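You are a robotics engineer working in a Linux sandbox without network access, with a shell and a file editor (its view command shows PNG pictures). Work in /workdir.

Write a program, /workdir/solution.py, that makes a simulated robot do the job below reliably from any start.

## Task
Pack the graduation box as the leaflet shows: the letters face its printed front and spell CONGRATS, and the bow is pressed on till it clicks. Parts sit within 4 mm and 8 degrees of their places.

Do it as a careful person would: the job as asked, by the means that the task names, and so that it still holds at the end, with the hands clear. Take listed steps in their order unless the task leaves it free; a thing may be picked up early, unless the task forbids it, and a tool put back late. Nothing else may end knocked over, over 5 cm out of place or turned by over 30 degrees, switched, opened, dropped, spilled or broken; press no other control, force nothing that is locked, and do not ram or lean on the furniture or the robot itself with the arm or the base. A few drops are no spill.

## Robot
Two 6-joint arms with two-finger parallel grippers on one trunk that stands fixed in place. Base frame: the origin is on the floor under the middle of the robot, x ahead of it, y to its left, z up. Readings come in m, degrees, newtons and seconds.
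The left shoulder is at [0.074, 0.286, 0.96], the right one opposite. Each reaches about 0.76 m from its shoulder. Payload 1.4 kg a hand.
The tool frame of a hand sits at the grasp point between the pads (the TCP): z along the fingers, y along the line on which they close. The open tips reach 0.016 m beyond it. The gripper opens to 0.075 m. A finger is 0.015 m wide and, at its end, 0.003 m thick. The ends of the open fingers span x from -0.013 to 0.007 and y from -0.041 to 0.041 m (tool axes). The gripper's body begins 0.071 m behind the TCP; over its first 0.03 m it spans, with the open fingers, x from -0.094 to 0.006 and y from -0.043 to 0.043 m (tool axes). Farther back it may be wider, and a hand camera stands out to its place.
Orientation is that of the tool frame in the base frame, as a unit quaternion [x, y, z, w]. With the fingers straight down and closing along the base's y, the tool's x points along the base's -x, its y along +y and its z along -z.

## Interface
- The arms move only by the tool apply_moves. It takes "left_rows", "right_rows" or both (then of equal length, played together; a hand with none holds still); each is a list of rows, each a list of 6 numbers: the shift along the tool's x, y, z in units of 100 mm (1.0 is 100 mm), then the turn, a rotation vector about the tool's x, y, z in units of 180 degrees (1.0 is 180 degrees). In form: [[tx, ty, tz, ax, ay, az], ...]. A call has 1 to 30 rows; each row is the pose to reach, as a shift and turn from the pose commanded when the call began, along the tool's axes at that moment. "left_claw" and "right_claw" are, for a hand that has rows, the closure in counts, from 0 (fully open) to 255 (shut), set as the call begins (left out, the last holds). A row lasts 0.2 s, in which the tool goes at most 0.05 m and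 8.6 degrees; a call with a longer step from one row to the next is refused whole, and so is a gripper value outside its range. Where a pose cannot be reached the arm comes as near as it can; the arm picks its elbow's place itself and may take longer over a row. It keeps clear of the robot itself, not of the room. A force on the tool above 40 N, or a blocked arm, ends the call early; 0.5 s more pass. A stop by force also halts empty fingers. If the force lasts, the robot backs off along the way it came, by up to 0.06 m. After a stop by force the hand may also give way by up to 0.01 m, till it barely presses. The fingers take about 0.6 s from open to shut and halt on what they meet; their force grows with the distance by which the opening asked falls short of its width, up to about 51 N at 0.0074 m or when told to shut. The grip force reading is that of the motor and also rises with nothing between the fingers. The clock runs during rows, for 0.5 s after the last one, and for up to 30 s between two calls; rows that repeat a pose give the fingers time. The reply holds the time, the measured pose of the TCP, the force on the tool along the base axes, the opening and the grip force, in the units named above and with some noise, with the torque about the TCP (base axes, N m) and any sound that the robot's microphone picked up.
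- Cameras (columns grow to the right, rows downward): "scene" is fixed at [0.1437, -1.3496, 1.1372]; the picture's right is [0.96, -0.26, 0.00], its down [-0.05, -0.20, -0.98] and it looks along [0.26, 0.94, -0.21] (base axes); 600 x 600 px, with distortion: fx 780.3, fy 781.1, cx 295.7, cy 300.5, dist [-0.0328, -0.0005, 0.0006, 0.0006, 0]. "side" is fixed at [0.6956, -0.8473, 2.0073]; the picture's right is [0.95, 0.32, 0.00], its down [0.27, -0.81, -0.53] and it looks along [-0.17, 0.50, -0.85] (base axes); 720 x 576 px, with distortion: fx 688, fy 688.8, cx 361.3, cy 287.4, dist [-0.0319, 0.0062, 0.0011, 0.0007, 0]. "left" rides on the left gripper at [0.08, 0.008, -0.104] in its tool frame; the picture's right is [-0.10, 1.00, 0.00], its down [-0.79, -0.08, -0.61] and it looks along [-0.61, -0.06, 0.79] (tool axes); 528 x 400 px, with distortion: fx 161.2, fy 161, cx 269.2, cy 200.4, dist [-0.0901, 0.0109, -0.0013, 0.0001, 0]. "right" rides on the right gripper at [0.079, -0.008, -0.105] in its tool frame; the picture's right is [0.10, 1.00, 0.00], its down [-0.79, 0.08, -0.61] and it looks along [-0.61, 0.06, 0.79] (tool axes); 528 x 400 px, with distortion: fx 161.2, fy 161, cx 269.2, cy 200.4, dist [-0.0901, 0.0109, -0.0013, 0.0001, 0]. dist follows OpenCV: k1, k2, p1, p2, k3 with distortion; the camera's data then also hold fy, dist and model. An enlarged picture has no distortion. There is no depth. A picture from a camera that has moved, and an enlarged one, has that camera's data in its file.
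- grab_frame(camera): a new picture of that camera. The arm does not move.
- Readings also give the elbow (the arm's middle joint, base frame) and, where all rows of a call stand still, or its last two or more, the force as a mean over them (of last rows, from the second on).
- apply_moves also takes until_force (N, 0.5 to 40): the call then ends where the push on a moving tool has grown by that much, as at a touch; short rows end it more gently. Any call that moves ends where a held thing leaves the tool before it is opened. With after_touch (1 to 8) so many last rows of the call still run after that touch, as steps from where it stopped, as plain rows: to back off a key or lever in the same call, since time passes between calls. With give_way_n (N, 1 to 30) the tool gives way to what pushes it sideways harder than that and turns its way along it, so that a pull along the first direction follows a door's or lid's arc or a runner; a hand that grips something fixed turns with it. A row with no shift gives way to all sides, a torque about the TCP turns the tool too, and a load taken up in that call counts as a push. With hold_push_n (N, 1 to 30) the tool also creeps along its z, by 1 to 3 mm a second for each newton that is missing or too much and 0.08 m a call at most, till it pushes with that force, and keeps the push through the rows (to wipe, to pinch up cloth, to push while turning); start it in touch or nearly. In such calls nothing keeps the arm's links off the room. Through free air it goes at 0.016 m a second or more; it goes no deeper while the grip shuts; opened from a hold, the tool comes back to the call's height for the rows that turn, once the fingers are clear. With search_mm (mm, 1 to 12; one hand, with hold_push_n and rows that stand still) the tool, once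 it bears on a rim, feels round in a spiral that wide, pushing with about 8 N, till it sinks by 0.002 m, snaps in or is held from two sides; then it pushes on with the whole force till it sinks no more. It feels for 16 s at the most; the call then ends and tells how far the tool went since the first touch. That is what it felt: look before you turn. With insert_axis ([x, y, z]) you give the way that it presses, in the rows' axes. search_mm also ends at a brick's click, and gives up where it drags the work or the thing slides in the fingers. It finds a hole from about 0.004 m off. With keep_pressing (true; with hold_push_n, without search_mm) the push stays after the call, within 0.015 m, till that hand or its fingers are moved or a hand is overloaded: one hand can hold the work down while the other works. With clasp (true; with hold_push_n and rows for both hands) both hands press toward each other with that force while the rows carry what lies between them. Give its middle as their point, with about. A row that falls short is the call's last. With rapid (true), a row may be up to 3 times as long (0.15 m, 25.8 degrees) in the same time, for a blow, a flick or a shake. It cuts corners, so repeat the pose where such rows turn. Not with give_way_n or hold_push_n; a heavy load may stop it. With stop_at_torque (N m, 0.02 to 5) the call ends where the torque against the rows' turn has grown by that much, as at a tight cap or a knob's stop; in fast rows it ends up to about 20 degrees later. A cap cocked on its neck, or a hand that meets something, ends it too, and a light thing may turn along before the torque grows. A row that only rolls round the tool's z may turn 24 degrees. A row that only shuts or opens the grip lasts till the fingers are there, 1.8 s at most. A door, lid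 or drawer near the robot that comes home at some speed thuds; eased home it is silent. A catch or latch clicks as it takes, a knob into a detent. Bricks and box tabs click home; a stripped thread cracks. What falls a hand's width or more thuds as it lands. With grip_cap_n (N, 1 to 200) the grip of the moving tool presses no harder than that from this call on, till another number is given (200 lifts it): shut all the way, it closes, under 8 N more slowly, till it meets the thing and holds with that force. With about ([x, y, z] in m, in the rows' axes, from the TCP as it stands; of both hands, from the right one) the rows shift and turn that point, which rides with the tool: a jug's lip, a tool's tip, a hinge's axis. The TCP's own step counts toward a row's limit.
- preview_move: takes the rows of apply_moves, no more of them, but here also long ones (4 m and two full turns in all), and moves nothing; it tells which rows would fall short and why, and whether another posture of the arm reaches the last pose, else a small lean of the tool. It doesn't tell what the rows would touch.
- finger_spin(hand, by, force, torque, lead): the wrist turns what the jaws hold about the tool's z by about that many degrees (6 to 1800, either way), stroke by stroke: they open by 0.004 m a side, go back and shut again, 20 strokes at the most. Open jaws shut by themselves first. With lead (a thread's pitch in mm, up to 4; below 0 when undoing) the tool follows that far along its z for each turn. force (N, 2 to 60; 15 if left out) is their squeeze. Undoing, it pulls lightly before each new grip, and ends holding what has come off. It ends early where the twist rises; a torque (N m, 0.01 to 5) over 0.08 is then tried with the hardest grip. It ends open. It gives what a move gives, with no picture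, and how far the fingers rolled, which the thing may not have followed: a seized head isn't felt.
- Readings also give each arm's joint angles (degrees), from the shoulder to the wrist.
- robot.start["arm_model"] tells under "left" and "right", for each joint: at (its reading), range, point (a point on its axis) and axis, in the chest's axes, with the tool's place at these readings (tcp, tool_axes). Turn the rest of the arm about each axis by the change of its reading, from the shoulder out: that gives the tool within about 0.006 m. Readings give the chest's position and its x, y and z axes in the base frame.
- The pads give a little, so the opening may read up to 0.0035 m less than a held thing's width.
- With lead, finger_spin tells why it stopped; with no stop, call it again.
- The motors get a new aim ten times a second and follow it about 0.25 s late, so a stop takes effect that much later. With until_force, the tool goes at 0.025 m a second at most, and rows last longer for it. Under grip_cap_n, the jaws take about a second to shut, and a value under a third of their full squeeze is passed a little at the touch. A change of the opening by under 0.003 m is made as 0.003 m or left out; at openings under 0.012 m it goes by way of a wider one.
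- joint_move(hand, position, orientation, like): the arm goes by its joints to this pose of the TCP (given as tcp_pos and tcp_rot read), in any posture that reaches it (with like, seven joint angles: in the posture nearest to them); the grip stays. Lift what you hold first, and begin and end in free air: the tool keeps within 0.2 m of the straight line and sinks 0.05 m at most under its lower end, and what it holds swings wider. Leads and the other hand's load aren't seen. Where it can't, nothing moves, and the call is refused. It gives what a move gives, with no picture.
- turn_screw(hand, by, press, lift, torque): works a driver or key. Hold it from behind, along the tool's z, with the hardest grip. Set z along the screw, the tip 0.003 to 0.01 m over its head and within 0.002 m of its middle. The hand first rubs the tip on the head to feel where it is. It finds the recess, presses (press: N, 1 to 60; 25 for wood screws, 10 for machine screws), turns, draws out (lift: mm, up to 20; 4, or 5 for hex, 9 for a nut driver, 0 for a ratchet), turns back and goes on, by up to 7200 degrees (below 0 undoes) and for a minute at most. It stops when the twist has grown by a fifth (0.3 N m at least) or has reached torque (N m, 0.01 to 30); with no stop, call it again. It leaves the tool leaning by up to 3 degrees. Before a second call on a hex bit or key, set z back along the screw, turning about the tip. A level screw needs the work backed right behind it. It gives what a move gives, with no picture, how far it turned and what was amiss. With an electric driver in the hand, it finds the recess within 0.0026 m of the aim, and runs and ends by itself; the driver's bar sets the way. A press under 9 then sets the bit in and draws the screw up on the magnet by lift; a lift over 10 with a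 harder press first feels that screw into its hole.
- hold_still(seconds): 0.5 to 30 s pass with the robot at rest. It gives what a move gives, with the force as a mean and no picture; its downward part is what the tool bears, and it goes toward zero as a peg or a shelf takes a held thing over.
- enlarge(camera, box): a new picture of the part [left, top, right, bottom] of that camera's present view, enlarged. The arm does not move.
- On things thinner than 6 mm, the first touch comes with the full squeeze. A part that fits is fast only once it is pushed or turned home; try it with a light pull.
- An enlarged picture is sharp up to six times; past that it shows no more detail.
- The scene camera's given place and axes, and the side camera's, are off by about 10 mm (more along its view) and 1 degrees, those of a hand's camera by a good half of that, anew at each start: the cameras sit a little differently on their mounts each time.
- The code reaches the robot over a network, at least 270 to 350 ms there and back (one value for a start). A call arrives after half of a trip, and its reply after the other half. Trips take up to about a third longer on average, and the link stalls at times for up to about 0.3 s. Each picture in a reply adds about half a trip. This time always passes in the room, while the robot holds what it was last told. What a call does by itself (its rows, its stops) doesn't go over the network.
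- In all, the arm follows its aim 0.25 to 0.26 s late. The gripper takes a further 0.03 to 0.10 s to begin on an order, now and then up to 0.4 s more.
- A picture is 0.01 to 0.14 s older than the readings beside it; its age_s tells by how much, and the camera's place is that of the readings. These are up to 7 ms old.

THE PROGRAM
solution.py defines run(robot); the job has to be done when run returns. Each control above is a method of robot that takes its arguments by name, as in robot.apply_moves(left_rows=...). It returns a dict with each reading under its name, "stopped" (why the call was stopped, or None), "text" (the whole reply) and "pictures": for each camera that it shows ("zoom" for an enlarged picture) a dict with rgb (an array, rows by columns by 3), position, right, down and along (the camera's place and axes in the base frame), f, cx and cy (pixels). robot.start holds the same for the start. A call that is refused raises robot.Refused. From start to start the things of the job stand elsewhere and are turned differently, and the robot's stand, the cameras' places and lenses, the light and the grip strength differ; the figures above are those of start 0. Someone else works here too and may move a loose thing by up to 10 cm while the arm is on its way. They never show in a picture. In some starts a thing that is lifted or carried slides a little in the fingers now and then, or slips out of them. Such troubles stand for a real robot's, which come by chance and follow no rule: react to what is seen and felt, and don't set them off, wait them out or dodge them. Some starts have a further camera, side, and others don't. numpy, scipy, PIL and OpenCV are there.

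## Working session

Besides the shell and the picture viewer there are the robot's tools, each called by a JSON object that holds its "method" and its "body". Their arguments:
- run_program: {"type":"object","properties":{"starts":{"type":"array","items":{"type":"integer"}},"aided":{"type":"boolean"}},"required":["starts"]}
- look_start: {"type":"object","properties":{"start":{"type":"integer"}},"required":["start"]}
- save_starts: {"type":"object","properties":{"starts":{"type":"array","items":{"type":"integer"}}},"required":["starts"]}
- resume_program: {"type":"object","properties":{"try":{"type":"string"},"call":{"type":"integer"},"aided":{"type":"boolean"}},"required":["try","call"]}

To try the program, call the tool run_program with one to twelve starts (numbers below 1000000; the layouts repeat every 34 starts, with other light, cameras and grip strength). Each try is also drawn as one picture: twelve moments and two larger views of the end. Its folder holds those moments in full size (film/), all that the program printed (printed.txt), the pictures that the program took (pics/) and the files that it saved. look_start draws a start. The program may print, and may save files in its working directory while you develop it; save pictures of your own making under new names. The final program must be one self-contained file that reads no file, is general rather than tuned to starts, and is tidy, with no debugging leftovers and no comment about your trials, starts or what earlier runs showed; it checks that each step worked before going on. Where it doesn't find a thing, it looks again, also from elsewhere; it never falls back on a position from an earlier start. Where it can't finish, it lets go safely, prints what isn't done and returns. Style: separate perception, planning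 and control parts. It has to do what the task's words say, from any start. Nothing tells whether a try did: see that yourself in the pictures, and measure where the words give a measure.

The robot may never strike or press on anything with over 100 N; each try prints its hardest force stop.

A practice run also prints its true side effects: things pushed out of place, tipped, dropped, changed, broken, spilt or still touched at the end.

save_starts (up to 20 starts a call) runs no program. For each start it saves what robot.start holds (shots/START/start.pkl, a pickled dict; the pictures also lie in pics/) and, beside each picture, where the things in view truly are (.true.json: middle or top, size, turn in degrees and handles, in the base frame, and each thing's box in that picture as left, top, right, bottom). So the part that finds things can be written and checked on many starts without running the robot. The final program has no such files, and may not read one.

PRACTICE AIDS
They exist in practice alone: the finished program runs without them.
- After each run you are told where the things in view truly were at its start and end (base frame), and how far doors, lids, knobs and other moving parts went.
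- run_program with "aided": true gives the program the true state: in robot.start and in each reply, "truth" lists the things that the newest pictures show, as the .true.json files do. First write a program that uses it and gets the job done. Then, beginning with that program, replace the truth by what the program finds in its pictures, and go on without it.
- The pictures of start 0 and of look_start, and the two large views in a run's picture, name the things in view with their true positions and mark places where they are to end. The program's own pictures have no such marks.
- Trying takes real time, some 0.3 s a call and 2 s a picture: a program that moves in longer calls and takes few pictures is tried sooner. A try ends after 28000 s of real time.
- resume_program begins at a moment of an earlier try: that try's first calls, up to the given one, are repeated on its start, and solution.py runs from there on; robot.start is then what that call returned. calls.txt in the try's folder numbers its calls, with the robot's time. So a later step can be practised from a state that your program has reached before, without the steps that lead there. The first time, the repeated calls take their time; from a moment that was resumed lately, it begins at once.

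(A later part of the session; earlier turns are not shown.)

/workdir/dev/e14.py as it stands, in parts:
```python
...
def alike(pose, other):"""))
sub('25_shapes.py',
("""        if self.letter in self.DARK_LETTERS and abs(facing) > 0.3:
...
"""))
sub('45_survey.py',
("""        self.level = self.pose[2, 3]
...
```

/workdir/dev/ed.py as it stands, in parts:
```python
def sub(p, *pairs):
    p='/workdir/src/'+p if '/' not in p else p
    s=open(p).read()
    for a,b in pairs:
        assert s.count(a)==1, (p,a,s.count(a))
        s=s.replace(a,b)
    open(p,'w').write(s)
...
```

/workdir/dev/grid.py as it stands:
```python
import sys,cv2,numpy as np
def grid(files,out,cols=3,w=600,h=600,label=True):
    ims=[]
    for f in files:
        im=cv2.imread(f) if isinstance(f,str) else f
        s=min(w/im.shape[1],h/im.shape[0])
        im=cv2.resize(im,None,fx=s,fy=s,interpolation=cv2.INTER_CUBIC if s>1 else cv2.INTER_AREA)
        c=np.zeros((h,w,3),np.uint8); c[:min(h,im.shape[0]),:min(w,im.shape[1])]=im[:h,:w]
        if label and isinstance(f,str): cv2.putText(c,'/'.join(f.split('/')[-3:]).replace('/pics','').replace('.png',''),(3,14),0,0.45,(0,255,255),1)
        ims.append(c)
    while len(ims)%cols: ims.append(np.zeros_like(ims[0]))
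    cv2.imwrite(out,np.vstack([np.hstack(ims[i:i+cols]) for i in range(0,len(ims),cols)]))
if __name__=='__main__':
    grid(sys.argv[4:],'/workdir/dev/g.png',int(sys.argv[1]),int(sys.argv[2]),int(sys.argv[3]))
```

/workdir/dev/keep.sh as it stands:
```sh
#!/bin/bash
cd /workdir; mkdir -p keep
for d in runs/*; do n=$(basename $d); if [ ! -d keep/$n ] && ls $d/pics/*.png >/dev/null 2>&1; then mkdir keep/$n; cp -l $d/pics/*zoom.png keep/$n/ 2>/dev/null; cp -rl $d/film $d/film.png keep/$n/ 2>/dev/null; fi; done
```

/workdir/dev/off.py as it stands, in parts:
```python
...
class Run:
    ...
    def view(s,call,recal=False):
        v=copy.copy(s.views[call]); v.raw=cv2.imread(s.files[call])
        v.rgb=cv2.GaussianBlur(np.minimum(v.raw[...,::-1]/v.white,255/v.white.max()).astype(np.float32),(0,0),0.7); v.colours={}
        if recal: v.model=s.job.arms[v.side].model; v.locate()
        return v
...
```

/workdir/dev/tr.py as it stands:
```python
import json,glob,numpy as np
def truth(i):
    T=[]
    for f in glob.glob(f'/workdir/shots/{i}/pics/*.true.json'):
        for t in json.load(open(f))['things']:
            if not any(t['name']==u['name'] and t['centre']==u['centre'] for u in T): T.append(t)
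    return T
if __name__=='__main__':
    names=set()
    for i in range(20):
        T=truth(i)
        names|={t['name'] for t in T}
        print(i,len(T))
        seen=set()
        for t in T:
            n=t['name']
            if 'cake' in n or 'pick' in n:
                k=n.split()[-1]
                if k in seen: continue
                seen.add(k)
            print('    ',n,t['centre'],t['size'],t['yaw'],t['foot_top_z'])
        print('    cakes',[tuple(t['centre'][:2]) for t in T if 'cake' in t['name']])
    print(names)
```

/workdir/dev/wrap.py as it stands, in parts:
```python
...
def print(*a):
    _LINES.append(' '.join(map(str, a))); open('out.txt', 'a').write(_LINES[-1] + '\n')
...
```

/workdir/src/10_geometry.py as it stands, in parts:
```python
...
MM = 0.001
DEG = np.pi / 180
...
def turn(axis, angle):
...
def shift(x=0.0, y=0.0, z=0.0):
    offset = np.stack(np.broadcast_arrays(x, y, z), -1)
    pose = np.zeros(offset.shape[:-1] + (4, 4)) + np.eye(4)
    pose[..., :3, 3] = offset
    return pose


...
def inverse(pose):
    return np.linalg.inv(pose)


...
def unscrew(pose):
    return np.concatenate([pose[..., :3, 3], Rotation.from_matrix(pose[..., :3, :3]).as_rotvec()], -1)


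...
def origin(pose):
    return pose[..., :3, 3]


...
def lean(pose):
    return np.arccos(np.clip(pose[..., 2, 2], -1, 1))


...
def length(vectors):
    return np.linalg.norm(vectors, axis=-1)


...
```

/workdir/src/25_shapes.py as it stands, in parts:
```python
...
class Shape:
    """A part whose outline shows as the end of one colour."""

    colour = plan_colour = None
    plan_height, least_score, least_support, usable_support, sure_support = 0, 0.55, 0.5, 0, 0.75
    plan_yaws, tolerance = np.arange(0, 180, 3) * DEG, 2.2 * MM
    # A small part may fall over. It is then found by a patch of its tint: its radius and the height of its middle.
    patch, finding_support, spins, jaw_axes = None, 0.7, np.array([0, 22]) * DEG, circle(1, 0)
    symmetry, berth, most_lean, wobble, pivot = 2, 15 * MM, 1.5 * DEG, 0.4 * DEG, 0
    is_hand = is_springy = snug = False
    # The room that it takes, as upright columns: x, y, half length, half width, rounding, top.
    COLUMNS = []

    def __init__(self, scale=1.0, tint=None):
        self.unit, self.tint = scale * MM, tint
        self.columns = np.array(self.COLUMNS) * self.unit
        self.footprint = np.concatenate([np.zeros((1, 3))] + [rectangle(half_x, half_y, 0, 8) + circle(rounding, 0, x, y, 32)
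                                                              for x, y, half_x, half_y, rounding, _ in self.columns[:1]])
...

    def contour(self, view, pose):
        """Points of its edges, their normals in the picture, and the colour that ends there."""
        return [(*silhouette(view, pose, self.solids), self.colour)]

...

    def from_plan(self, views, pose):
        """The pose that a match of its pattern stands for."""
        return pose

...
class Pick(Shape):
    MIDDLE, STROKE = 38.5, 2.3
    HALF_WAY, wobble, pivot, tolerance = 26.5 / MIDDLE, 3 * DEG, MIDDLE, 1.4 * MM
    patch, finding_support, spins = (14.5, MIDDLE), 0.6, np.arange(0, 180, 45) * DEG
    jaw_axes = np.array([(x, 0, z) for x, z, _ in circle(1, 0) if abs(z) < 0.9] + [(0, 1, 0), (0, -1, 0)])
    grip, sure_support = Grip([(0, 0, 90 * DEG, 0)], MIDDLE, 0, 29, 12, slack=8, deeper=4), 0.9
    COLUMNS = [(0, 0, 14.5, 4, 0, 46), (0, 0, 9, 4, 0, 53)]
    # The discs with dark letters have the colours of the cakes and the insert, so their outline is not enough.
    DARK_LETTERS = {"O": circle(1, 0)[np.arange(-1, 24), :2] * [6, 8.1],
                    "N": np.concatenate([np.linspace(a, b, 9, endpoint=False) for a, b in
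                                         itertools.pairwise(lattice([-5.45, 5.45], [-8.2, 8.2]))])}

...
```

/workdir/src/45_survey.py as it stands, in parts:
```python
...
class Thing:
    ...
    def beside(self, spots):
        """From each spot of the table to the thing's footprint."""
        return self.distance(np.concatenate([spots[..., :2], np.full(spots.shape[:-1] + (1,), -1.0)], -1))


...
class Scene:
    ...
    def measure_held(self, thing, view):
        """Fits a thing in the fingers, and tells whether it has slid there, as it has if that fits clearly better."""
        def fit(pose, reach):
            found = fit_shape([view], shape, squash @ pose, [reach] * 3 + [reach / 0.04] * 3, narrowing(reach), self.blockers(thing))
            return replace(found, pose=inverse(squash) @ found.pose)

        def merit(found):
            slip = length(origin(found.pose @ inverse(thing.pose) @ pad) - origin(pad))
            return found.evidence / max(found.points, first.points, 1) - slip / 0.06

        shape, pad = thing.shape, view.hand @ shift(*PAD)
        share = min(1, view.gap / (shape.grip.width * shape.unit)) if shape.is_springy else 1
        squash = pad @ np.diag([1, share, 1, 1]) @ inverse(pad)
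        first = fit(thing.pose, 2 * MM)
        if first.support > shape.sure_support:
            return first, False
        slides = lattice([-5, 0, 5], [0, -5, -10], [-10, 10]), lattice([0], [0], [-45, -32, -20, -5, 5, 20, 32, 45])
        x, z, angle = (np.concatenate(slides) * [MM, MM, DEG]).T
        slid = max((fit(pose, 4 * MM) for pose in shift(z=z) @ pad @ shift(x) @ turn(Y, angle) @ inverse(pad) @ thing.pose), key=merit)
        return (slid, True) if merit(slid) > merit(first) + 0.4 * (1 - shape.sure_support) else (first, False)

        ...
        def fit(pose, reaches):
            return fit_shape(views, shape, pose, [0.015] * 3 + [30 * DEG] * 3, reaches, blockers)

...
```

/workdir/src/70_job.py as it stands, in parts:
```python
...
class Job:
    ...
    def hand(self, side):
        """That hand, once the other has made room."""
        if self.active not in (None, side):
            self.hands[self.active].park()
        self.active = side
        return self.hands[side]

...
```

```bash
cd /workdir && cat src/70_job.py src/90_run.py; cat build.sh dev/wrap.py dev/x7.py
```

```text
# ======================================================================================
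# The job
# ======================================================================================

class Job:
    def __init__(self, robot):
        self.robot = robot
        self.scene = self.planner = self.active = self.destination = None
        self.views, self.box_views, self.cakes, self.hands, self.seats = [], [], [], {}, {}
        self.arms = {side: Arm(robot, side) for side in ("left", "right")}
        self.eyes = {side: Eye(robot, arm) for side, arm in self.arms.items()}
        self.calibration = Calibration({side: arm.model for side, arm in self.arms.items()}, self.arms["left"].model.base[2] - 0.22)
        self.to_do = [("finding the box", self.calibrate), ("finding the parts", self.survey), ("the insert", self.line_box),
                      ("the cakes", self.fill_box), ("the letters", self.spell), ("the lid", self.cover), ("the bow", self.adorn)]

    def park(self, arm):
        arm.travel(radial_pose(arm.model, *PARKING), **arm.jaws(FULL_GAP))

    def calibrate(self):
        """Looks at the box from many sides with each hand, which tells how the arms and their cameras truly stand."""
        for arm in self.arms.values():
            self.park(arm)
        calibration = self.calibration
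        for side, arm in self.arms.items():
            eye = self.eyes[side]
            for x, y in FIRST_LOOKS:
                arm.travel(overview_pose(arm.model, origin(calibration.box) + [x, y, 0]))
                if calibration.sight(side, eye.look()):
                    break
            else:
                raise Trouble("the box was not found")
            target, fingers = origin(calibration.box), []
            for index, pose in enumerate(viewing_poses(arm.model, target, target[2], 11)):
                arm.travel(pose, **arm.jaws((FULL_GAP, 0.03, 0.05)[index % 3]))
                view = eye.look_at(carry(calibration.box, rectangle(0.18, 0.12, 0)))
                if calibration.sight(side, view):
                    self.box_views.append(view)
                if index % 2:
                    fingers.append(eye.look(Eye.FINGERS))
            calibration.sight_fingers(side, fingers)
            arm.anchor()
            self.look_about(side)

    def look_about(self, side, offset=(0, 0)):
        arm, box = self.arms[side], origin(self.calibration.box)
        for x, y in np.add(SURVEY[side], offset):
            spot = np.array([box[0] + x, y, box[2]])
            arm.travel(overview_pose(arm.model, spot), **arm.jaws(FULL_GAP))
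            self.views.append(self.eyes[side].look_at(spot + circle(0.23, 0)))
        self.park(arm)

    def read_scene(self):
        for view in self.views + self.box_views:
            view.locate()
        box, scale = self.calibration.box, self.calibration.scale
        box = max((box, box @ turn(Z, np.pi)), key=lambda pose: np.median(Box(scale).print_seen(self.box_views, pose) or [0.04]))
        return Scene(self.views, box, scale, self.robot.start["chest position"])

    def survey(self):
        """Finds all parts, looking again from other places as long as one is missing."""
        for offset in SECOND_LOOKS + [None]:
            try:
                self.scene = self.read_scene()
                break
            except Trouble:
                if offset is None:
                    raise
            for side in self.arms:
                self.look_about(side, offset)
        self.planner = Planner(self.scene, self.calibration.models)
        self.hands = {side: Hand(self.arms[side], self.eyes[side], self.planner) for side in self.arms}

    def hand(self, side):
        """That hand, once the other has made room."""
        if self.active not in (None, side):
            self.hands[self.active].park()
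        self.active = side
        return self.hands[side]

    def seat(self, base, x, y, z, depth):
        unit = base.shape.unit
        return Seat(base, np.array([x, y, z]) * unit, depth * unit, self.scene.box, np.eye(4))

    def persist(self, step, *arguments):
        """Repeats a step till it says that it is done, looking again for whatever it has lost."""
        troubles = []
        for thing in self.scene.things:
            thing.false_alarms = 0
        for _ in range(14):
            try:
                while troubles:
                    self.mend(troubles.pop())
                self.unload()
                if step(*arguments):
                    return
            except (Lost, Stopped) as trouble:
                troubles.append(trouble)
        raise Trouble("a step kept failing")

    def mend(self, trouble):
        if isinstance(trouble, Stopped):
            self.hands[self.active].recover()
            return
        thing, free = trouble.thing, [side for side, hand in self.hands.items() if not hand.load]
        note("lost", thing, None, None)
        hand = self.hand(min(free, key=lambda side: length(self.arms[side].model.base - thing.middle)))
        landmark, before = self.scene.landmark(thing), thing.pose
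        hand.search(landmark)
        if landmark is not thing and thing.shape.patch and apart(thing.pose, before) < 8 * MM:
            thing.base = None
            hand.search(thing)
        thing.false_alarms += isinstance(trouble, Unseen) and apart(thing.pose, before) < 8 * MM

    def transfer(self, thing, move):
        if not np.isfinite(move.cost):
            raise Trouble(f"the {thing.name} is out of reach")
        hand, self.destination = self.hand(move.side), move.seat
        note("move", thing, move, None)
        hand.take(thing, move.grasp)
        hand.rise()
        self.unload()

    def unload(self):
        """Puts what is held into its seat or, failing that, anywhere from where it can be taken anew."""
        for side, hand in self.hands.items():
            if hand.load and not self.hand(side).put(self.destination):
                if not any(hand.put(seat) for seat in self.planner.refuges(side, hand.load, hand.hold)):
                    hand.put_back()

    def bring(self, thing, seat):
        """One move towards having the thing in its seat. Returns whether it is there."""
        if seat.holds(thing):
            return True
        move = self.planner.next_move(thing, seat)
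        if move.cost > AWKWARD and not self.scene.lid.base and not self.draw_box():
            return False
        if move.cost > AWKWARD and thing is self.scene.insert:
            side, path, end = self.planner.tow(thing, seat)
            self.hand(side).tow(thing, path, end)
        else:
            self.transfer(thing, move)
        note("result", thing, seat, None)
        return seat.holds(thing)

    def draw_box(self):
        """One move towards having the box where it is best packed. Returns whether it is there."""
        box = self.scene.box
        for goal in self.planner.packing_places()[:12]:
            obstacles, way = self.planner.in_the_way(box, goal), self.planner.swept(box, goal)
            if not all(np.isfinite(self.planner.taking(thing, thing.pose)).any() for thing in obstacles):
                continue
            for thing in obstacles:
                self.transfer(thing, self.planner.stopover(thing, self.planner.table_seats(thing, reserved=way)))
            move = self.planner.drag(box, goal)
            note("move", box, move, None)
            if np.isfinite(move.cost):
                self.hand(move.side).drag(box, move.grasp, inverse(box.pose) @ goal)
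                return False
        return True

    def place(self, thing, seat):
        self.persist(self.bring, thing, seat)
        self.seats[thing], thing.base = seat, seat.base

    def crooked_letters(self):
        """Looks over the filled box. Returns the picks that stand badly, each with its place."""
        box, hand, crooked = self.scene.box, self.hands[self.active], []
        hand.look_over(origin(box.pose), 0.28)
        hand.locate(box, 14 * MM)
        for (x, y), cake, pick in zip(SLOTS, self.cakes, self.scene.picks):
            view = hand.look_at(cake, pick)
            hand.locate(cake, 6 * MM, view, rise=0.1 * MM)
            hand.locate(pick, 5 * MM, view, rise=0.1 * MM)
            place = self.seat(box, x, y, Box.FLOOR + Cake.HOLE_FLOOR, 0).pose
            middle = origin(cake.pose) + (origin(pick.pose) - origin(cake.pose)) * Pick.HALF_WAY
            note("stand", pick, place, middle)
            if length((middle - origin(place))[:2]) > 3 * MM or abs(wrap(heading(pick.pose) - heading(place), np.pi)) > 4 * DEG:
                crooked.append((pick, place))
        return crooked

    def straighten_letters(self):
        for thing, seat in self.seats.items():
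            if thing.base is not seat.base:
                self.place(thing, seat)
        for _ in range(2):
            crooked = self.crooked_letters()
            for pick, place in crooked:
                goal = alike(upright(*origin(place)[:2], pick.pose[2, 3], heading(place)), pick.pose)
                move = self.planner.drag(pick, goal)
                note("move", pick, move, None)
                if np.isfinite(move.cost):
                    self.hand(move.side).drag(pick, move.grasp, inverse(pick.pose) @ goal)
            if not crooked:
                break
        return True

    @property
    def clicked(self):
        return any(arm.clicked for arm in self.arms.values())

    def fasten(self, bow, seat):
        """One move towards having the bow clicked home. Returns whether it is."""
        if self.bring(bow, seat) and not self.clicked:
            side, target = self.planner.pressing(bow)
            self.hand(side).press(bow, target)
        return self.clicked

    def line_box(self):
        box = self.scene.box
        self.persist(self.draw_box)
        self.place(self.scene.insert, self.seat(box, 0, 0, Box.FLOOR, 20))
        box.shape.fill()

    def fill_box(self):
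        while len(self.cakes) < len(SLOTS):
            slot = len(self.cakes)
            seat = self.seat(self.scene.box, *SLOTS[slot], Box.FLOOR, 13)
            choice = [cake for cake in self.scene.cakes if cake.name.startswith(FLAVOURS[slot]) and cake not in self.cakes]
            cake = min(choice, key=lambda cake: 0 if seat.holds(cake) else self.planner.transfer(cake, seat).cost)
            self.place(cake, seat)
            self.cakes.append(cake)

    def spell(self):
        for pick, cake in zip(self.scene.picks, self.cakes):
            self.place(pick, self.seat(cake, 0, 0, Cake.HOLE_FLOOR, Cake.HOLE_DEPTH))
        self.persist(self.straighten_letters)

    def cover(self):
        self.scene.box.shape.veil()
        self.place(self.scene.lid, self.seat(self.scene.box, 0, 0, Box.LEDGE, 20))

    def adorn(self):
        self.persist(self.fasten, self.scene.bow, self.seat(self.scene.lid, 0, 0, Lid.TOP + 2, 14))

    def pack(self):
        while self.to_do:
            self.to_do[0][1]()
            self.to_do.pop(0)

    def stand_clear(self):
        """Puts down whatever is still held and takes the hands away."""
        for side, hand in self.hands.items():
            if hand.load:
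                self.hand(side).put_back()
        if self.active:
            self.hands[self.active].park()


def run(robot):
    job = Job(robot)
    for part in (job.pack, job.stand_clear):
        try:
            part()
        except (Trouble, robot.Refused) as trouble:
            print(f"Stopped, because {trouble}.")
    print("Not done: " + ", ".join(name for name, _ in job.to_do) + "." if job.to_do else "The box is packed.")
#!/bin/bash
# build.sh [experiment [snapshot.pkl]]: with an experiment file the development wrapper is added
cd /workdir
if [ -n "$1" ]; then cat src/[0-8]*.py dev/wrap.py dev/$1.py > solution.py; else cat src/*.py | grep -Ev '^\s*(if fit: )?note\(' > solution.py; fi
if [ -n "$2" ]; then python3 -c "
import sys,zlib,base64,re
f=sys.argv[1]; print('SNAP_N =',re.findall(r'job(\d+)',f)[0]); print('SNAP =',repr(base64.b85encode(zlib.compress(open(f,'rb').read())).decode()))" $2 >> solution.py; fi
python3 -m py_compile solution.py


# ---------------- development wrapper ----------------
import pickle as _pk, time as _time, copy as _copy
class Spy:
    def __init__(s, robot):
        s._r = robot; s.start = robot.start; s.Refused = robot.Refused; s.n = 0; s.log = []
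    def __getattr__(s, name):
        if name.startswith('__'): raise AttributeError(name)
        def call(**kw):
            s.n += 1
            r = getattr(s._r, name)(**kw)
            e = {k: v for k, v in r.items() if k != 'pictures'}
            if r.get('pictures'): e['cam'] = {k: v for k, v in r['pictures']['zoom'].items() if k != 'rgb'}
            s.log.append((s.n, name, kw, e))
            extra = [l for l in r['text'].split('\n') if not l.startswith(('clock', 'left', 'right', 'chest', 'force stops'))] if name != 'enlarge' else []
            if r.get('stopped') or extra: print('  [%d] STOPPED %s' % (s.n, [x[:70] for x in extra]))
            if (r.get('stopped') or extra) and 'grip_cap_n' not in kw and any(np.any(v) for k, v in kw.items() if 'rows' in k): _b.print('[%d] %s' % (s.n, str(r['stopped'] or extra).split(': ')[-1][:22]), end='; ')
            return r
        return call
class _P(_pk.Pickler):
    def persistent_id(s, o): return 'robot' if isinstance(o, Spy) else None
    def reducer_override(s, o):
        if isinstance(o, type) and o.__name__ in globals() and globals()[o.__name__] is o and o.__module__ == Spy.__module__:
            return eval, ("__import__('builtins')._G['%s']" % o.__name__,)
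        if isinstance(o, View):
            d = dict(o.__dict__); d['rgb'] = None; d['colours'] = {}
            return object.__new__, (View,), d
        return NotImplemented
import builtins as _b; _b._G = globals()
def dump(o, name):
    with open(name, 'wb') as f: _P(f).dump(o)
def undump(name, robot=None):
    u = type('U', (_pk.Unpickler,), dict(persistent_load=lambda s, p: robot))(open(name, 'rb')); return u.load()
VIEWS = []
_look = Eye.look
def _look2(self, box=Eye.WIDE):
    v = _look(self, box); v.call = self.robot.n; v.side = self.arm.side; v.white = (np.median(self.tints, 0) * self.level).astype(np.float32)
    c = _copy.copy(v); c.rgb = None; c.colours = {}; VIEWS.append(c); return v
Eye.look = _look2
MOVES = []
_follow = Arm.follow
def _follow2(self, path, free=True, **o):
    q0 = self.joints; r = _follow(self, path, free, **o)
    MOVES.append(dict(call=self.robot.n, side=self.side, q0=q0, goal=np.array(path[-1]), q=self.joints, cmd=self.command, free=free, stopped=r)); return r
Arm.follow = _follow2
def finish(spy):
    dump(dict(views=VIEWS, moves=MOVES, log=spy.log), 'log.pkl')
NOTES = []
def _truth(spy, thing):
    col = dict(zip(LETTERS, 'red orange yellow green teal blue purple pink'.split()))
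    nm = col[thing.name[-1]] + ' letter' if thing.name.startswith('pick') else thing.name.replace(' cake', ' bite')
    T = [t for t in spy.log[-1][3].get('truth', []) if nm in t['name']]
    return min(T, key=lambda t: length(np.array(t['centre']) - thing.middle)) if T else None
def describe(thing, mv):
    if not mv.seat or not (thing.is_askew or not mv.seat.base.shape): return ''
    h = thing.pose @ mv.grasp
    return 'lean %d hand %d -> %s lean %d' % (lean(thing.pose) / DEG, np.arctan2(-h[2, 0], -h[2, 2]) / DEG, mv.seat.base.name, lean(mv.seat.pose) / DEG)
def note(kind, thing, a, b):
    spy = _b._SPY; f = lambda v: ' '.join('%5.1f' % x for x in v)
    if isinstance(b, Fit):
        d = unscrew(b.pose @ inverse(thing.pose)); d[:3] = origin(b.pose) - origin(thing.pose)
        t = _truth(spy, thing); e = ''
        if t: e = ' | truth ' + f((carry(b.pose, [0, 0, (t['foot_top_z'][1] - t['foot_top_z'][0]) / 2]) - t['centre']) / MM) + ' yaw %.1f' % (wrap(heading(b.pose) - t['yaw'] * DEG - np.pi / 2, np.pi / 4 if 'cake' in thing.name else np.pi) / DEG)
        NOTES.append(dict(kind=kind, name=thing.name, shape=thing.shape, before=thing.pose.copy(), fit=b, calls=[v.call for v in a], truth=t, blockers=[(o.shape, o.pose.copy()) for o in _b._JOB.scene.others(thing)]))
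        print('[%d] %-7s %-10s sup %.2f n %3d d %s | %s%s' % (spy.n, kind, thing.name[:10], b.support, b.points, f(d[:3] / MM), f(d[3:] / DEG), e))
    elif kind == 'miss': print('[%d] miss    %-10s max %.1f z %s' % (spy.n, thing.name[:10], length(a[:, :2]).max() / MM, f([a[:, 2].min() / MM, a[:, 2].max() / MM]))); NOTES.append(dict(kind=kind, name=thing.name, call=spy.n, miss=a))
    elif kind == 'stand':
        t = _truth(spy, thing); B = _truth(spy, _b._JOB.scene.box); e = ''
        if t and B: e = 'truth ' + f(carry(inverse(upright(*B['centre'], B['yaw'] * DEG)), t['centre'])[:2] / MM - np.array(SLOTS[LETTERS.index(thing.name[-1])]) * max(B['size']) / .278) + ' tilt %d' % t['tilt']
        print('[%d] stand   %-10s %s yaw %.1f %s' % (spy.n, thing.name, f(carry(inverse(a), b)[:2] / MM), wrap(heading(thing.pose) - heading(a), np.pi) / DEG, e))
    elif kind == 'seen': print('[%d] seen    %s' % (spy.n, thing.name), ['%.2f/%d/%d' % (x.support, x.points, lean(x.pose) / DEG) for x in b], (lambda t: t and t['tilt'])(_truth(spy, thing)))
    elif kind == 'lost': print('[%d] LOST %s' % (spy.n, thing.name)); _b.print('[%d] lost %s' % (spy.n, thing.name), end='; ')
    elif kind == 'move': print('==', thing.name, a.side, 'tilt %d cost %.1f' % (round((np.pi - lean(a.grasp)) / DEG), a.cost), describe(thing, a))
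    elif kind == 'result':
        m = inverse(a.pose) @ thing.pose; print('[%d] result  %-10s %s yaw %.1f %s' % (spy.n, thing.name[:10], f(origin(m) / MM), wrap(heading(m), np.pi) / DEG, a.holds(thing))); snapshot(spy, _b._JOB)
    else:
        p = PAD; az = b.model.azimuth(origin(a)); d = turn(Z, -az)[:3, :3] @ (carry(b.pose, p) - carry(a, p)); r = turn(Z, -az)[:3, :3] @ unscrew(b.pose @ inverse(a))[3:]
        NOTES.append(dict(kind=kind, name=thing.name, d=d, r=r, call=spy.n, joints=b.joints, gap=b.gap))
        print('[%d] %-7s %-10s err %s | %s gap %.1f grip %.1f F %s J3 %d' % (spy.n, kind, thing.name[:10], f(d / MM), f(r / DEG), b.gap / MM, b.reply[b.side + '_gripper_force'], f(b.reply[b.side + '_force']), b.joints[2] / DEG))
def finish(spy):
    dump(dict(views=VIEWS, moves=MOVES, log=spy.log, notes=NOTES), 'log.pkl')
def snapshot(spy, job):
    job.box_views = []; dump(job, 'job%d.pkl' % spy.n)
_LINES = []
def print(*a):
    _LINES.append(' '.join(map(str, a))); open('out.txt', 'a').write(_LINES[-1] + '\n')
def resume(robot):
    """Continues from a snapshot if this is a resumed try."""
    spy = _b._SPY = Spy(robot); np.set_printoptions(precision=1, suppress=True, linewidth=170)
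    if robot.start['clock'] > 1:
        import io, base64, zlib
        u = type('U', (_pk.Unpickler,), dict(persistent_load=lambda s, p: spy))(io.BytesIO(zlib.decompress(base64.b85decode(SNAP)))); job = u.load(); spy.n = SNAP_N
        for arm in job.arms.values(): arm.note(robot.start); arm.__dict__.setdefault('weight', 0.0)
        _b._JOB = job
        for t in job.scene.things: t.__dict__.setdefault('false_alarms', 0)
        for t in job.seats.values(): t.__dict__.setdefault('attitude', np.eye(4))
        for t in job.scene.things: t.shape.__init__(t.shape.unit / MM, *([t.shape.colour, t.name[-1]] if isinstance(t.shape, Pick) else [getattr(t.shape, 'tint', None)]))
    else:
        job = _b._JOB = Job(spy); job.calibrate(); job.survey(); del job.to_do[:2]; snapshot(spy, job)
    return spy, job
def run(robot):
    import traceback
    try: spy, job = resume(robot); job.pack(); job.stand_clear(); _b.print('DONE')
    except Trouble as e: _b.print('TROUBLE', e)
    except Exception as e: print(traceback.format_exc()); _b.print('CRASH', repr(e)[:100])
    finally: finish(_b._SPY)
```

```bash
cd /workdir/dev && cat vv.py off.py ed.py && cat o.sh story.py && python3 vv.py 66 3 19:1328 19:1333 9:1414
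```

```text
# vv.py run cols start:call ... : overlays of noted fits, found edge points green, missing red
from off import *
n=int(sys.argv[1]); cols=int(sys.argv[2]); up=1.2 if cols<4 else 0.9; ims=[]; Rs={}
for a in sys.argv[3:]:
    st,c=map(int,a.split(':')); R=Rs[st]=Rs.get(st) or Run(n,st)
    ns=[x for x in R.notes if 'calls' in x and x['calls'][-1]==c]; v=R.view(c); items=[]; lab=a
    for x in ns[-1:]:
        pose=x['fit'].pose; bl=[Thing('',s,p) for s,p in x['blockers']]; lab+=' %s %.2f %.2f'%(x['kind'],x['fit'].support,getattr(x['fit'],'weakest',0))
        if isinstance(x['shape'],Box) and not any(isinstance(b.shape,Lid) and apart(b.pose,pose)<0.1 for b in bl): x['shape']=Box(x['shape'].unit/MM)
        for p,nn,col in visible_contour(v,x['shape'],pose,bl):
            px,d=v.project(carry(pose,p)); e,f=find_edges(v,col,px,nn,max(2.5,MM*v.focal/d.mean())); f&=length(e-px)<2*(0.35+v.focal/d*MM/6)
            items+=[(p[f],pose,(0,255,0)),(p[~f],pose,(0,0,255))]
    ims.append(overlay(v,items,up,lab))
show(ims,cols,int(528*up),int(400*up))
# offline helpers: loads the current sources and a run's views
import glob,os,sys,numpy as np,cv2,copy,time
exec(''.join(open(f).read() for f in sorted(glob.glob('/workdir/src/[0-8]*.py')))+open('/workdir/dev/wrap.py').read())
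sys.path.insert(0,'/workdir/dev'); os.system('/workdir/dev/keep.sh')
from grid import grid
from tr import truth
np.set_printoptions(precision=3,suppress=True,linewidth=170)
def rundir(n,st): return '/workdir/runs/%03d_start%d'%(n,st)
class Run:
    def __init__(s,n,st):
        s.d=rundir(n,st); s.st=st; L=undump(s.d+'/log.pkl'); s.views={v.call:v for v in L['views']}; s.moves=L['moves']; s.log=L['log']; s.notes=L.get('notes')
        s.files=sorted([f for f in glob.glob(s.d.replace('/runs/','/keep/')+'/*_zoom.png')],key=lambda f:int(os.path.basename(f).split('_')[0]))
        s.files=dict(zip(sorted(s.views),s.files[-len(s.views):]))
        s.job=undump(s.d+'/job.pkl') if os.path.exists(s.d+'/job.pkl') else None
    def view(s,call,recal=False):
        v=copy.copy(s.views[call]); v.raw=cv2.imread(s.files[call])
        v.rgb=cv2.GaussianBlur(np.minimum(v.raw[...,::-1]/v.white,255/v.white.max()).astype(np.float32),(0,0),0.7); v.colours={}
        if recal: v.model=s.job.arms[v.side].model; v.locate()
        return v
def overlay(v,items,up=1.2,label=None):
    im=cv2.resize(v.raw,None,fx=up,fy=up,interpolation=cv2.INTER_CUBIC)
    for it in items:
        shape,pose=it[:2]; col=it[2] if len(it)>2 else (0,0,255)
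        for p,n,c in (visible_contour(v,shape,pose,()) if hasattr(shape,'contour') else [(shape,0,0)]):
            for q in v.project(carry(pose,p))[0]:
                if abs(q).max()<3000: cv2.circle(im,tuple(np.round((q+0.5)*up*4-2).astype(int)),3,col,-1,cv2.LINE_AA,2)
    cv2.putText(im,label or '%d %s'%(v.call,v.side),(3,14),0,0.5,(0,255,255),1)
    return im
def show(ims,cols=3,w=634,h=479): grid(ims,'/workdir/dev/g.png',cols,w,h)
SETS=sorted([(22,15),(22,17),(22,3),(22,14),(21,1),(21,7)]+[(24,i) for i in (0,2,4,5,6,8,9,10,11,12)],key=lambda x:x[1])
def survey(n,st):
    R=Run(n,st); return R,[R.view(v.call,True) for v in R.job.views],R.job.calibration
def survey(n,st):
    R=Run(n,st); f=sorted(glob.glob(R.d+'/job*.pkl'),key=os.path.getmtime)[0]; R.job=undump(f); return R,[R.view(v.call,True) for v in R.job.views],R.job.calibration
del print

def sub(p, *pairs):
    p='/workdir/src/'+p if '/' not in p else p
    s=open(p).read()
    for a,b in pairs:
        assert s.count(a)==1, (p,a,s.count(a))
        s=s.replace(a,b)
    open(p,'w').write(s)
def cut(p,a,b,new):
    p='/workdir/src/'+p if '/' not in p else p
    s=open(p).read(); i=s.index(a); j=s.index(b,i+1) if b else len(s)
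    open(p,'w').write(s[:i]+new+s[j:])
#!/bin/bash
# o.sh run start from to
awk -v a=$3 -v b=$4 '{ if (match($0,/\[[0-9]+\]/)) n=substr($0,RSTART+1,RLENGTH-2)+0; if (n>=a && n<=b) print }' /workdir/runs/$(printf %03d $1)_start$2/out.txt | sed -E 's/ +/ /g; s/stopped in row//; s/; the comma.*//' | cut -c1-${5:-120}
# story.py run start from to : one short line per event
import sys,re
n,st,a,b=map(int,sys.argv[1:5]); c=0; out=[]; cnt={}
for l in open('/workdir/runs/%03d_start%d/out.txt'%(n,st)):
    m=re.match(r'\s*\[(\d+)\]',l); c=int(m.group(1)) if m else c
    if not a<=c<=b: continue
    l=re.sub(r' +',' ',l.strip()); k=l.split()[1] if len(l.split())>1 else ''
    if k in ('down','hover','seated'): out.append(k[0])
    elif l.startswith('=='): out.append('\n%d '%c+l[3:].replace('tilt ','t').replace('cost ','c')+' ')
    elif k=='result': out.append(' '+l.split()[-1])
    elif k=='LOST': out.append(' [%d]LOST %s'%(c,' '.join(l.split()[2:4])))
    elif k=='DROP': out.append(' DROP')
    elif k=='seen': out.append('?')
    elif k=='again': out.append(' again:'+l.split('sup ')[1][:4])
    elif k=='STOPPED' and 'passed its limit' in l: out.append(' [%d]FORCE'%c)
    elif k=='STOPPED' and ('blocked' in l or 'out of reach' in l): out.append(' [%d]BLOCKED'%c)
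print(''.join(out))
```

View /workdir/dev/g.png

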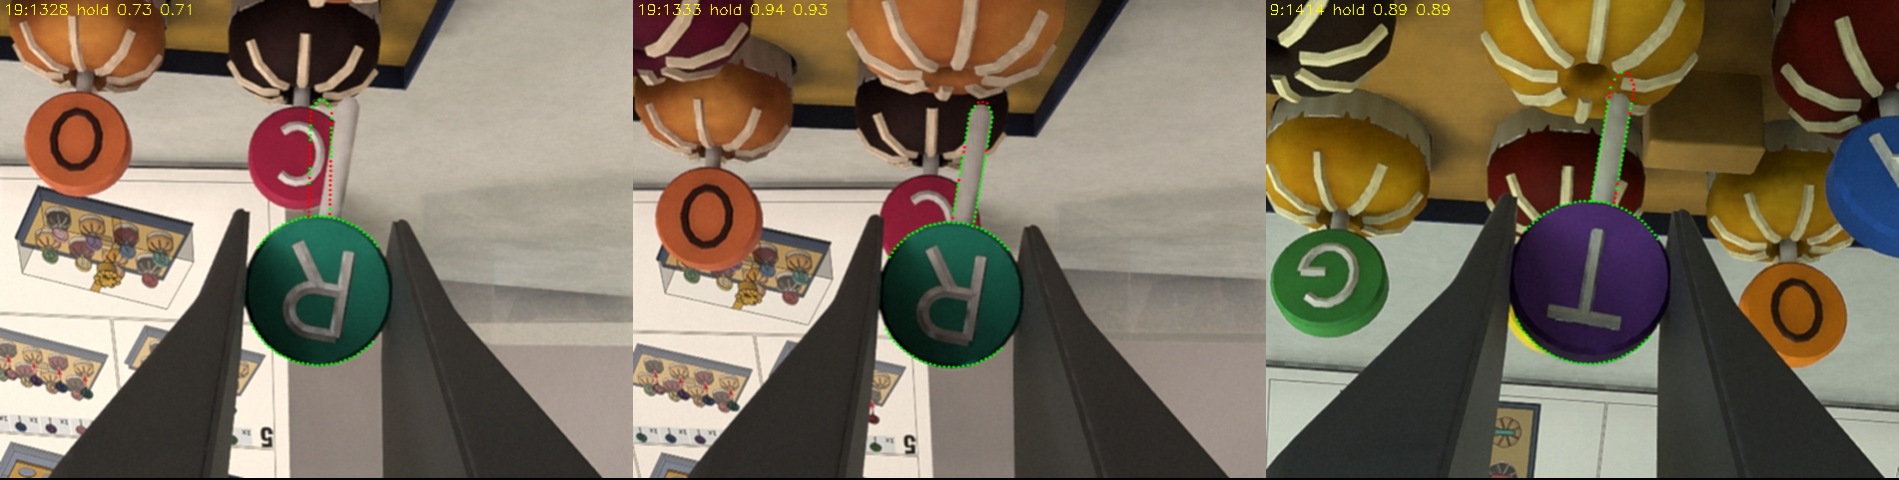

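```bash
cd /workdir/dev && ls ../keep | tail -30 | tr '\n' ' '; cat > t120.py <<'E'
from off import *
R=Run(66,19)
x=[x for x in R.notes if x['kind']=='hold' and x['name'].startswith('pick')]
print(x[0]['truth']); print(len(x))
for y in x: 
    t=y['truth']; print(y['calls'][-1],y['name'],'%.2f'%y['fit'].support,'lean %.0f'%(lean(y['fit'].pose)/DEG),'before %.0f'%(lean(y['before'])/DEG), t and t['tilt'],end=' | ')
E
python3 t120.py
```

```text
054_start8 055_start2 055_start8 056_start10 057_start10 057_start8 058_start10 058_start8 059_start2 059_start8 060_start2 061_start2 061_start8 062_start12 062_start13 062_start16 062_start8 063_start0 063_start12 063_start14 063_start42 064_start14 064_start15 064_start2 064_start9 065_start14 066_start17 066_start18 066_start19 066_start9 {'name': 'red letter pick', 'centre': [0.516, 0.147, 0.827], 'size': [0.028, 0.008, 0.052], 'yaw': -78.0, 'tilt': 5, 'foot_top_z': [0.8, 0.854]}
107
619 pick C 0.95 lean 6 before 0 5 | 624 pick C 0.95 lean 13 before 0 3 | 630 pick C 0.91 lean 2 before 0 16 | 636 pick C 0.84 lean 1 before 2 16 | 641 pick C 0.92 lean 9 before 3 17 | 646 pick C 0.90 lean 2 before 0 8 | 651 pick C 0.96 lean 2 before 2 6 | 656 pick C 0.99 lean 3 before 4 4 | 659 pick C 1.00 lean 2 before 2 5 | 664 pick C 0.88 lean 1 before 0 6 | 669 pick C 0.95 lean 1 before 2 5 | 675 pick C 0.90 lean 2 before 2 4 | 681 pick C 0.94 lean 1 before 2 6 | 686 pick C 0.97 lean 1 before 3 5 | 691 pick C 0.91 lean 0 before 1 6 | 696 pick C 0.97 lean 1 before 2 6 | 701 pick C 0.93 lean 9 before 4 4 | 706 pick C 0.85 lean 1 before 0 5 | 711 pick C 0.82 lean 1 before 1 6 | 716 pick C 0.94 lean 0 before 1 6 | 721 pick C 0.76 lean 1 before 1 6 | 726 pick C 0.78 lean 1 before 0 5 | 731 pick C 0.99 lean 0 before 1 6 | 736 pick C 0.77 lean 1 before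 1 6 | 741 pick C 0.83 lean 11 before 0 5 | 747 pick C 0.78 lean 2 before 0 5 | 753 pick C 0.85 lean 2 before 2 3 | 759 pick C 0.78 lean 3 before 0 5 | 765 pick C 0.83 lean 0 before 3 2 | 770 pick C 0.90 lean 4 before 3 2 | 773 pick C 0.97 lean 0 before 1 6 | 795 pick C 0.90 lean 4 before 0 2 | 800 pick C 0.90 lean 0 before 4 2 | 805 pick C 0.93 lean 3 before 4 3 | 808 pick C 1.00 lean 0 before 2 0 | 853 pick O 0.84 lean 89 before 89 89 | 856 pick O 0.90 lean 90 before 90 90 | 859 pick O 0.83 lean 91 before 90 90 | 879 pick O 0.87 lean 6 before 0 1 | 884 pick O 0.74 lean 2 before 0 6 | 889 pick O 0.73 lean 1 before 1 7 | 892 pick O 0.67 lean 1 before 1 11 | 897 pick O 0.59 lean 2 before 1 12 | 902 pick O 0.66 lean 3 before 2 12 | 908 pick O 0.63 lean 9 before 0 8 | 914 pick O 0.66 lean 1 before 1 1 | 919 pick O 0.65 lean 0 before 0 1 | 922 pick O 0.65 lean 1 before 0 1 | 944 pick O 0.86 lean 2 before 0 2 | 949 pick O 0.89 lean 1 before 3 1 | 955 pick O 0.89 lean 0 before 3 1 | 961 pick O 0.89 lean 1 before 3 2 | 966 pick O 0.96 lean 1 before 3 1 | 969 pick O 0.98 lean 1 before 2 0 | 990 pick N 0.82 lean 4 before 0 3 | 995 pick N 0.91 lean 1 before 4 1 | 1000 pick N 0.93 lean 2 before 4 1 | 1003 pick N 0.93 lean 1 before 3 1 | 1071 pick G 0.89 lean 71 before 75 72 | 1074 pick G 0.87 lean 75 before 79 77 | 1077 pick G 0.88 lean 77 before 79 76 | 1117 pick G 0.81 lean 1 before 1 8 | 1122 pick G 0.89 lean 15 before 2 7 | 1128 pick G 0.97 lean 1 before 0 8 | 1133 pick G 0.92 lean 1 before 1 8 | 1137 pick G 0.92 lean 1 before 1 8 | 1142 pick G 0.99 lean 0 before 1 7 | 1148 pick G 0.96 lean 0 before 1 7 | 1154 pick G 0.93 lean 1 before 0 8 | 1160 pick G 0.91 lean 1 before 1 8 | 1166 pick G 0.96 lean 1 before 0 8 | 1172 pick G 0.85 lean 9 before 1 7 | 1177 pick G 0.92 lean 10 before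 0 3 | 1183 pick G 0.77 lean 1 before 0 7 | 1188 pick G 0.79 lean 1 before 1 8 | 1193 pick G 0.70 lean 1 before 1 8 | 1198 pick G 0.83 lean 1 before 1 8 | 1204 pick G 0.73 lean 1 before 0 7 | 1210 pick G 0.76 lean 0 before 1 6 | 1215 pick G 0.85 lean 1 before 1 8 | 1220 pick G 0.78 lean 13 before 1 8 | 1225 pick G 0.86 lean 15 before 0 5 | 1231 pick G 0.79 lean 0 before 0 10 | 1236 pick G 0.89 lean 0 before 1 10 | 1241 pick G 0.78 lean 32 before 1 8 | 1246 pick G 0.83 lean 14 before 0 23 | 1252 pick G 0.78 lean 13 before 0 9 | 1258 pick G 0.71 lean 2 before 0 4 | 1264 pick G 0.73 lean 1 before 2 5 | 1269 pick G 0.84 lean 0 before 1 5 | 1272 pick G 0.93 lean 2 before 3 6 | 1294 pick G 0.91 lean 5 before 0 5 | 1299 pick G 0.98 lean 1 before 4 0 | 1304 pick G 0.99 lean 3 before 5 1 | 1307 pick G 0.99 lean 0 before 3 2 | 1328 pick R 0.73 lean 3 before 0 9 | 1333 pick R 0.94 lean 27 before 3 9 | 1339 pick R 0.94 lean 1 before 0 23 | 1344 pick R 0.96 lean 1 before 0 23 | 1347 pick R 1.00 lean 1 before 1 28 | 1352 pick R 0.82 lean 2 before 26 3 | 1375 pick R 0.79 lean 2 before 0 9 | 1380 pick R 0.98 lean 33 before 2 7 | 1386 pick R 0.99 lean 3 before 1 28 | 1392 pick R 0.95 lean 0 before 2 26 | 1397 pick R 0.93 lean 0 before 2 27 | 1400 pick R 1.00 lean 1 before 1 30 | 
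```

```bash
cd /workdir/dev && cat > t121.py <<'E'
# replays in-hand fits of picks with the present source; compares lean with the truth
from off import *
import pickle
def grasps_of(R):
    out=[];cur=None
    for x in R.notes:
        if x['kind']=='gripped': cur=[]; out.append((x['name'],cur))
        elif x['kind']=='hold' and cur is not None: cur.append(x)
    return [(n,c) for n,c in out if c and n.startswith('pick')]
class FakeScene(Scene):
    def __init__(s): pass
    def blockers(s,t): return [o for o in s.bl if o.beside(t.middle) < t.shape.radius + 0.1]
rows=[]
runs=[(62,12),(62,13),(62,16),(62,8),(64,15),(64,2),(64,14),(66,19),(66,9)]
for n,st in runs:
    R=Run(n,st)
    for name,ns in grasps_of(R):
        usual=None
        for x in ns[:5]:
            c=x['calls'][-1]; v=R.view(c); S=FakeScene(); S.bl=[Thing('',s,p) for s,p in x['blockers']]
            sh=Pick(x['shape'].unit/MM,x['shape'].colour,name[-1])
            if usual is None: usual=inverse(v.hand)@x['before']; first=usual
            th=Thing(name,sh,v.hand@usual); fit,slid=S.measure_held(th,v)
            if slid and fit.support>0.4: usual=inverse(v.hand)@fit.pose
            d=unscrew(inverse(first)@inverse(v.hand)@fit.pose)[3:]/DEG
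            t=x['truth']; tilt=180-lean(inverse(first))/DEG
            rows.append((n,st,c,name[-1],tilt,fit.support,slid,lean(fit.pose)/DEG,t['tilt'] if t else np.nan,d,x['fit'].support,lean(x['fit'].pose)/DEG))
for lo,hi in ((0,14),(14,26),(26,38),(38,60)):
    r=[x for x in rows if lo<=x[4]<hi and x[8]<40]
    e=np.array([abs(x[7]-x[8]) for x in r]); e0=np.array([abs(x[11]-x[8]) for x in r])
    if r: print(lo,hi,len(r),'err mean %.1f p90 %.1f max %.1f'%(e.mean(),np.percentile(e,90),e.max()),'| old %.1f %.1f %.1f'%(e0.mean(),np.percentile(e0,90),e0.max()),'sup %.2f old %.2f'%(np.mean([x[5] for x in r]),np.mean([x[10] for x in r])),'slid',sum(x[6] for x in r))
for x in rows:
    if x[6] or abs(x[7]-x[8])>5 and x[4]<38: print('%d_%d:%d %s t%.0f sup %.2f slid %d lean %.0f true %.0f'%x[:9],np.round(x[9]))
E
time python3 t121.py
```

```text
0 14 52 err mean 0.7 p90 1.3 max 2.0 | old 0.7 1.3 2.0 sup 0.96 old 0.96 slid 1
14 26 40 err mean 1.0 p90 2.0 max 2.9 | old 1.0 2.0 2.9 sup 0.96 old 0.96 slid 0
26 38 47 err mean 1.3 p90 2.5 max 3.6 | old 1.3 2.5 3.6 sup 0.93 old 0.93 slid 1
38 60 71 err mean 5.8 p90 17.7 max 27.2 | old 5.8 17.7 27.2 sup 0.92 old 0.92 slid 9
64_14:500 O t40 sup 0.91 slid 1 lean 6 true 6 [ 1.  4. -0.]
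64_14:622 N t32 sup 0.83 slid 1 lean 3 true 3 [-1. -3.  1.]
66_19:619 C t54 sup 0.95 slid 1 lean 6 true 5 [-1.  5. -2.]
66_19:624 C t54 sup 0.95 slid 1 lean 13 true 3 [-13.   4.  -3.]
66_19:641 C t54 sup 0.92 slid 1 lean 9 true 17 [-1.  6.  2.]
66_19:879 O t48 sup 0.87 slid 1 lean 6 true 1 [ 5. -1. -2.]
66_19:1122 G t55 sup 0.89 slid 1 lean 15 true 7 [  0. -16.  -0.]
66_19:1333 R t44 sup 0.94 slid 1 lean 27 true 9 [29. -5.  5.]
66_19:1380 R t44 sup 0.98 slid 1 lean 33 true 7 [33. -5.  6.]
66_9:836 G t67 sup 0.83 slid 1 lean 9 true 8 [9. 5. 6.]
66_9:917 G t91 sup 0.97 slid 1 lean 89 true 89 [-1. -5.  0.]
66_9:986 R t54 sup 0.89 slid 1 lean 8 true 0 [13. -2.  2.]
66_9:1303 R t4 sup 1.00 slid 1 lean 7 true 8 [-3.  6. -1.]
66_9:1414 T t28 sup 0.89 slid 1 lean 21 true nan [23. -5. -1.]
66_9:1420 T t28 sup 0.93 slid 1 lean 9 true nan [33. -6.  3.]
66_9:1426 T t28 sup 0.87 slid 1 lean 11 true nan [43. -4.  1.]
66_9:1507 T t54 sup 0.91 slid 1 lean 16 true nan [18. -1. -2.]
66_9:1682 S t20 sup 0.98 slid 1 lean 10 true nan [ 8. -5. -1.]
real	1m28.102s
user	1m26.767s
sys	0m0.828s
```

```bash
cd /workdir/dev && cp -r ../src ../src_bak_066 && python3 - <<'E'
from ed import *
sub('45_survey.py',
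("""            slip = length(origin(found.pose @ inverse(thing.pose) @ pad) - origin(pad))
            return found.evidence / max(found.points, first.points, 1) - slip / 0.06
""","""            slip = unscrew(inverse(pad) @ found.pose @ inverse(thing.pose) @ pad)
            return found.evidence / max(found.points, first.points, 1) - length(slip[:3]) / 0.06 - shape.steadiness * abs(slip[4])
"""),
("""        slid = max((fit(pose, 4 * MM) for pose in shift(z=z) @ pad @ shift(x) @ turn(Y, angle) @ inverse(pad) @ thing.pose), key=merit)
""","""        fits = [fit(pose, 4 * MM) for pose in shift(z=z) @ pad @ shift(x) @ turn(Y, angle) @ inverse(pad) @ thing.pose]
        slid = max(fits + [fit(pose, 2 * MM) for pose in shape.rolled(thing.pose)], key=merit)
"""))
sub('25_shapes.py',
("""    symmetry, berth, most_lean, wobble, pivot = 2, 15 * MM, 1.5 * DEG, 0.4 * DEG, 0
""","""    symmetry, berth, most_lean, wobble, pivot, steadiness = 2, 15 * MM, 1.5 * DEG, 0.4 * DEG, 0, 0
"""),
("""    def from_plan(self, views, pose):
        \"\"\"The pose that a match""","""    def rolled(self, pose):
        \"\"\"Poses into which it may roll as the fingers shut on it.\"\"\"
        return []

    def from_plan(self, views, pose):
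        \"\"\"The pose that a match"""),
("""    HALF_WAY, wobble, pivot, tolerance = 26.5 / MIDDLE, 3 * DEG, MIDDLE, 1.4 * MM
""","""    HALF_WAY, wobble, pivot, tolerance, steadiness = 26.5 / MIDDLE, 3 * DEG, MIDDLE, 1.4 * MM, 0.3
"""),
("""    def contour(self, view, pose):
        disc, stick = self.solids
""","""    def rolled(self, pose):
        middle = shift(z=self.MIDDLE * self.unit)
        return pose @ middle @ turn(Y, np.arange(-14, 15, 4) * DEG) @ inverse(middle)

    def contour(self, view, pose):
        disc, stick = self.solids
"""))
E
time python3 t121.py
```

```text
0 14 52 err mean 0.7 p90 1.3 max 2.0 | old 0.7 1.3 2.0 sup 0.96 old 0.96 slid 1
14 26 40 err mean 1.0 p90 2.0 max 2.9 | old 1.0 2.0 2.9 sup 0.96 old 0.96 slid 0
26 38 47 err mean 1.3 p90 2.5 max 3.6 | old 1.3 2.5 3.6 sup 0.93 old 0.93 slid 1
38 60 71 err mean 2.2 p90 4.6 max 10.1 | old 5.8 17.7 27.2 sup 0.92 old 0.92 slid 6
64_14:500 O t40 sup 0.91 slid 1 lean 6 true 6 [ 1.  4. -0.]
64_14:622 N t32 sup 0.83 slid 1 lean 3 true 3 [-1. -3.  1.]
66_19:619 C t54 sup 0.96 slid 1 lean 6 true 5 [ 1.  6. -1.]
66_19:879 O t48 sup 0.87 slid 1 lean 6 true 1 [ 5. -1. -2.]
66_19:1137 G t55 sup 0.96 slid 1 lean 9 true 8 [-1. -7.  1.]
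66_19:1328 R t44 sup 0.92 slid 1 lean 7 true 9 [ 4. -6.  1.]
66_19:1375 R t44 sup 0.93 slid 1 lean 8 true 9 [ 4. -7.  1.]
66_9:830 G t67 sup 0.84 slid 1 lean 4 true 5 [ 1. -5. -1.]
66_9:917 G t91 sup 0.97 slid 1 lean 89 true 89 [-1. -5.  0.]
66_9:1303 R t4 sup 1.00 slid 1 lean 7 true 8 [-3.  6. -1.]
66_9:1409 T t28 sup 0.97 slid 1 lean 10 true nan [ 8. -6.  1.]
66_9:1426 T t28 sup 0.92 slid 1 lean 25 true nan [ 7. -6.  0.]
66_9:1566 T t95 sup 0.80 slid 1 lean 90 true nan [0. 3. 0.]
66_9:1682 S t20 sup 0.98 slid 1 lean 10 true nan [ 8. -5. -1.]
real	1m40.646s
user	1m39.700s
sys	0m0.697s
```

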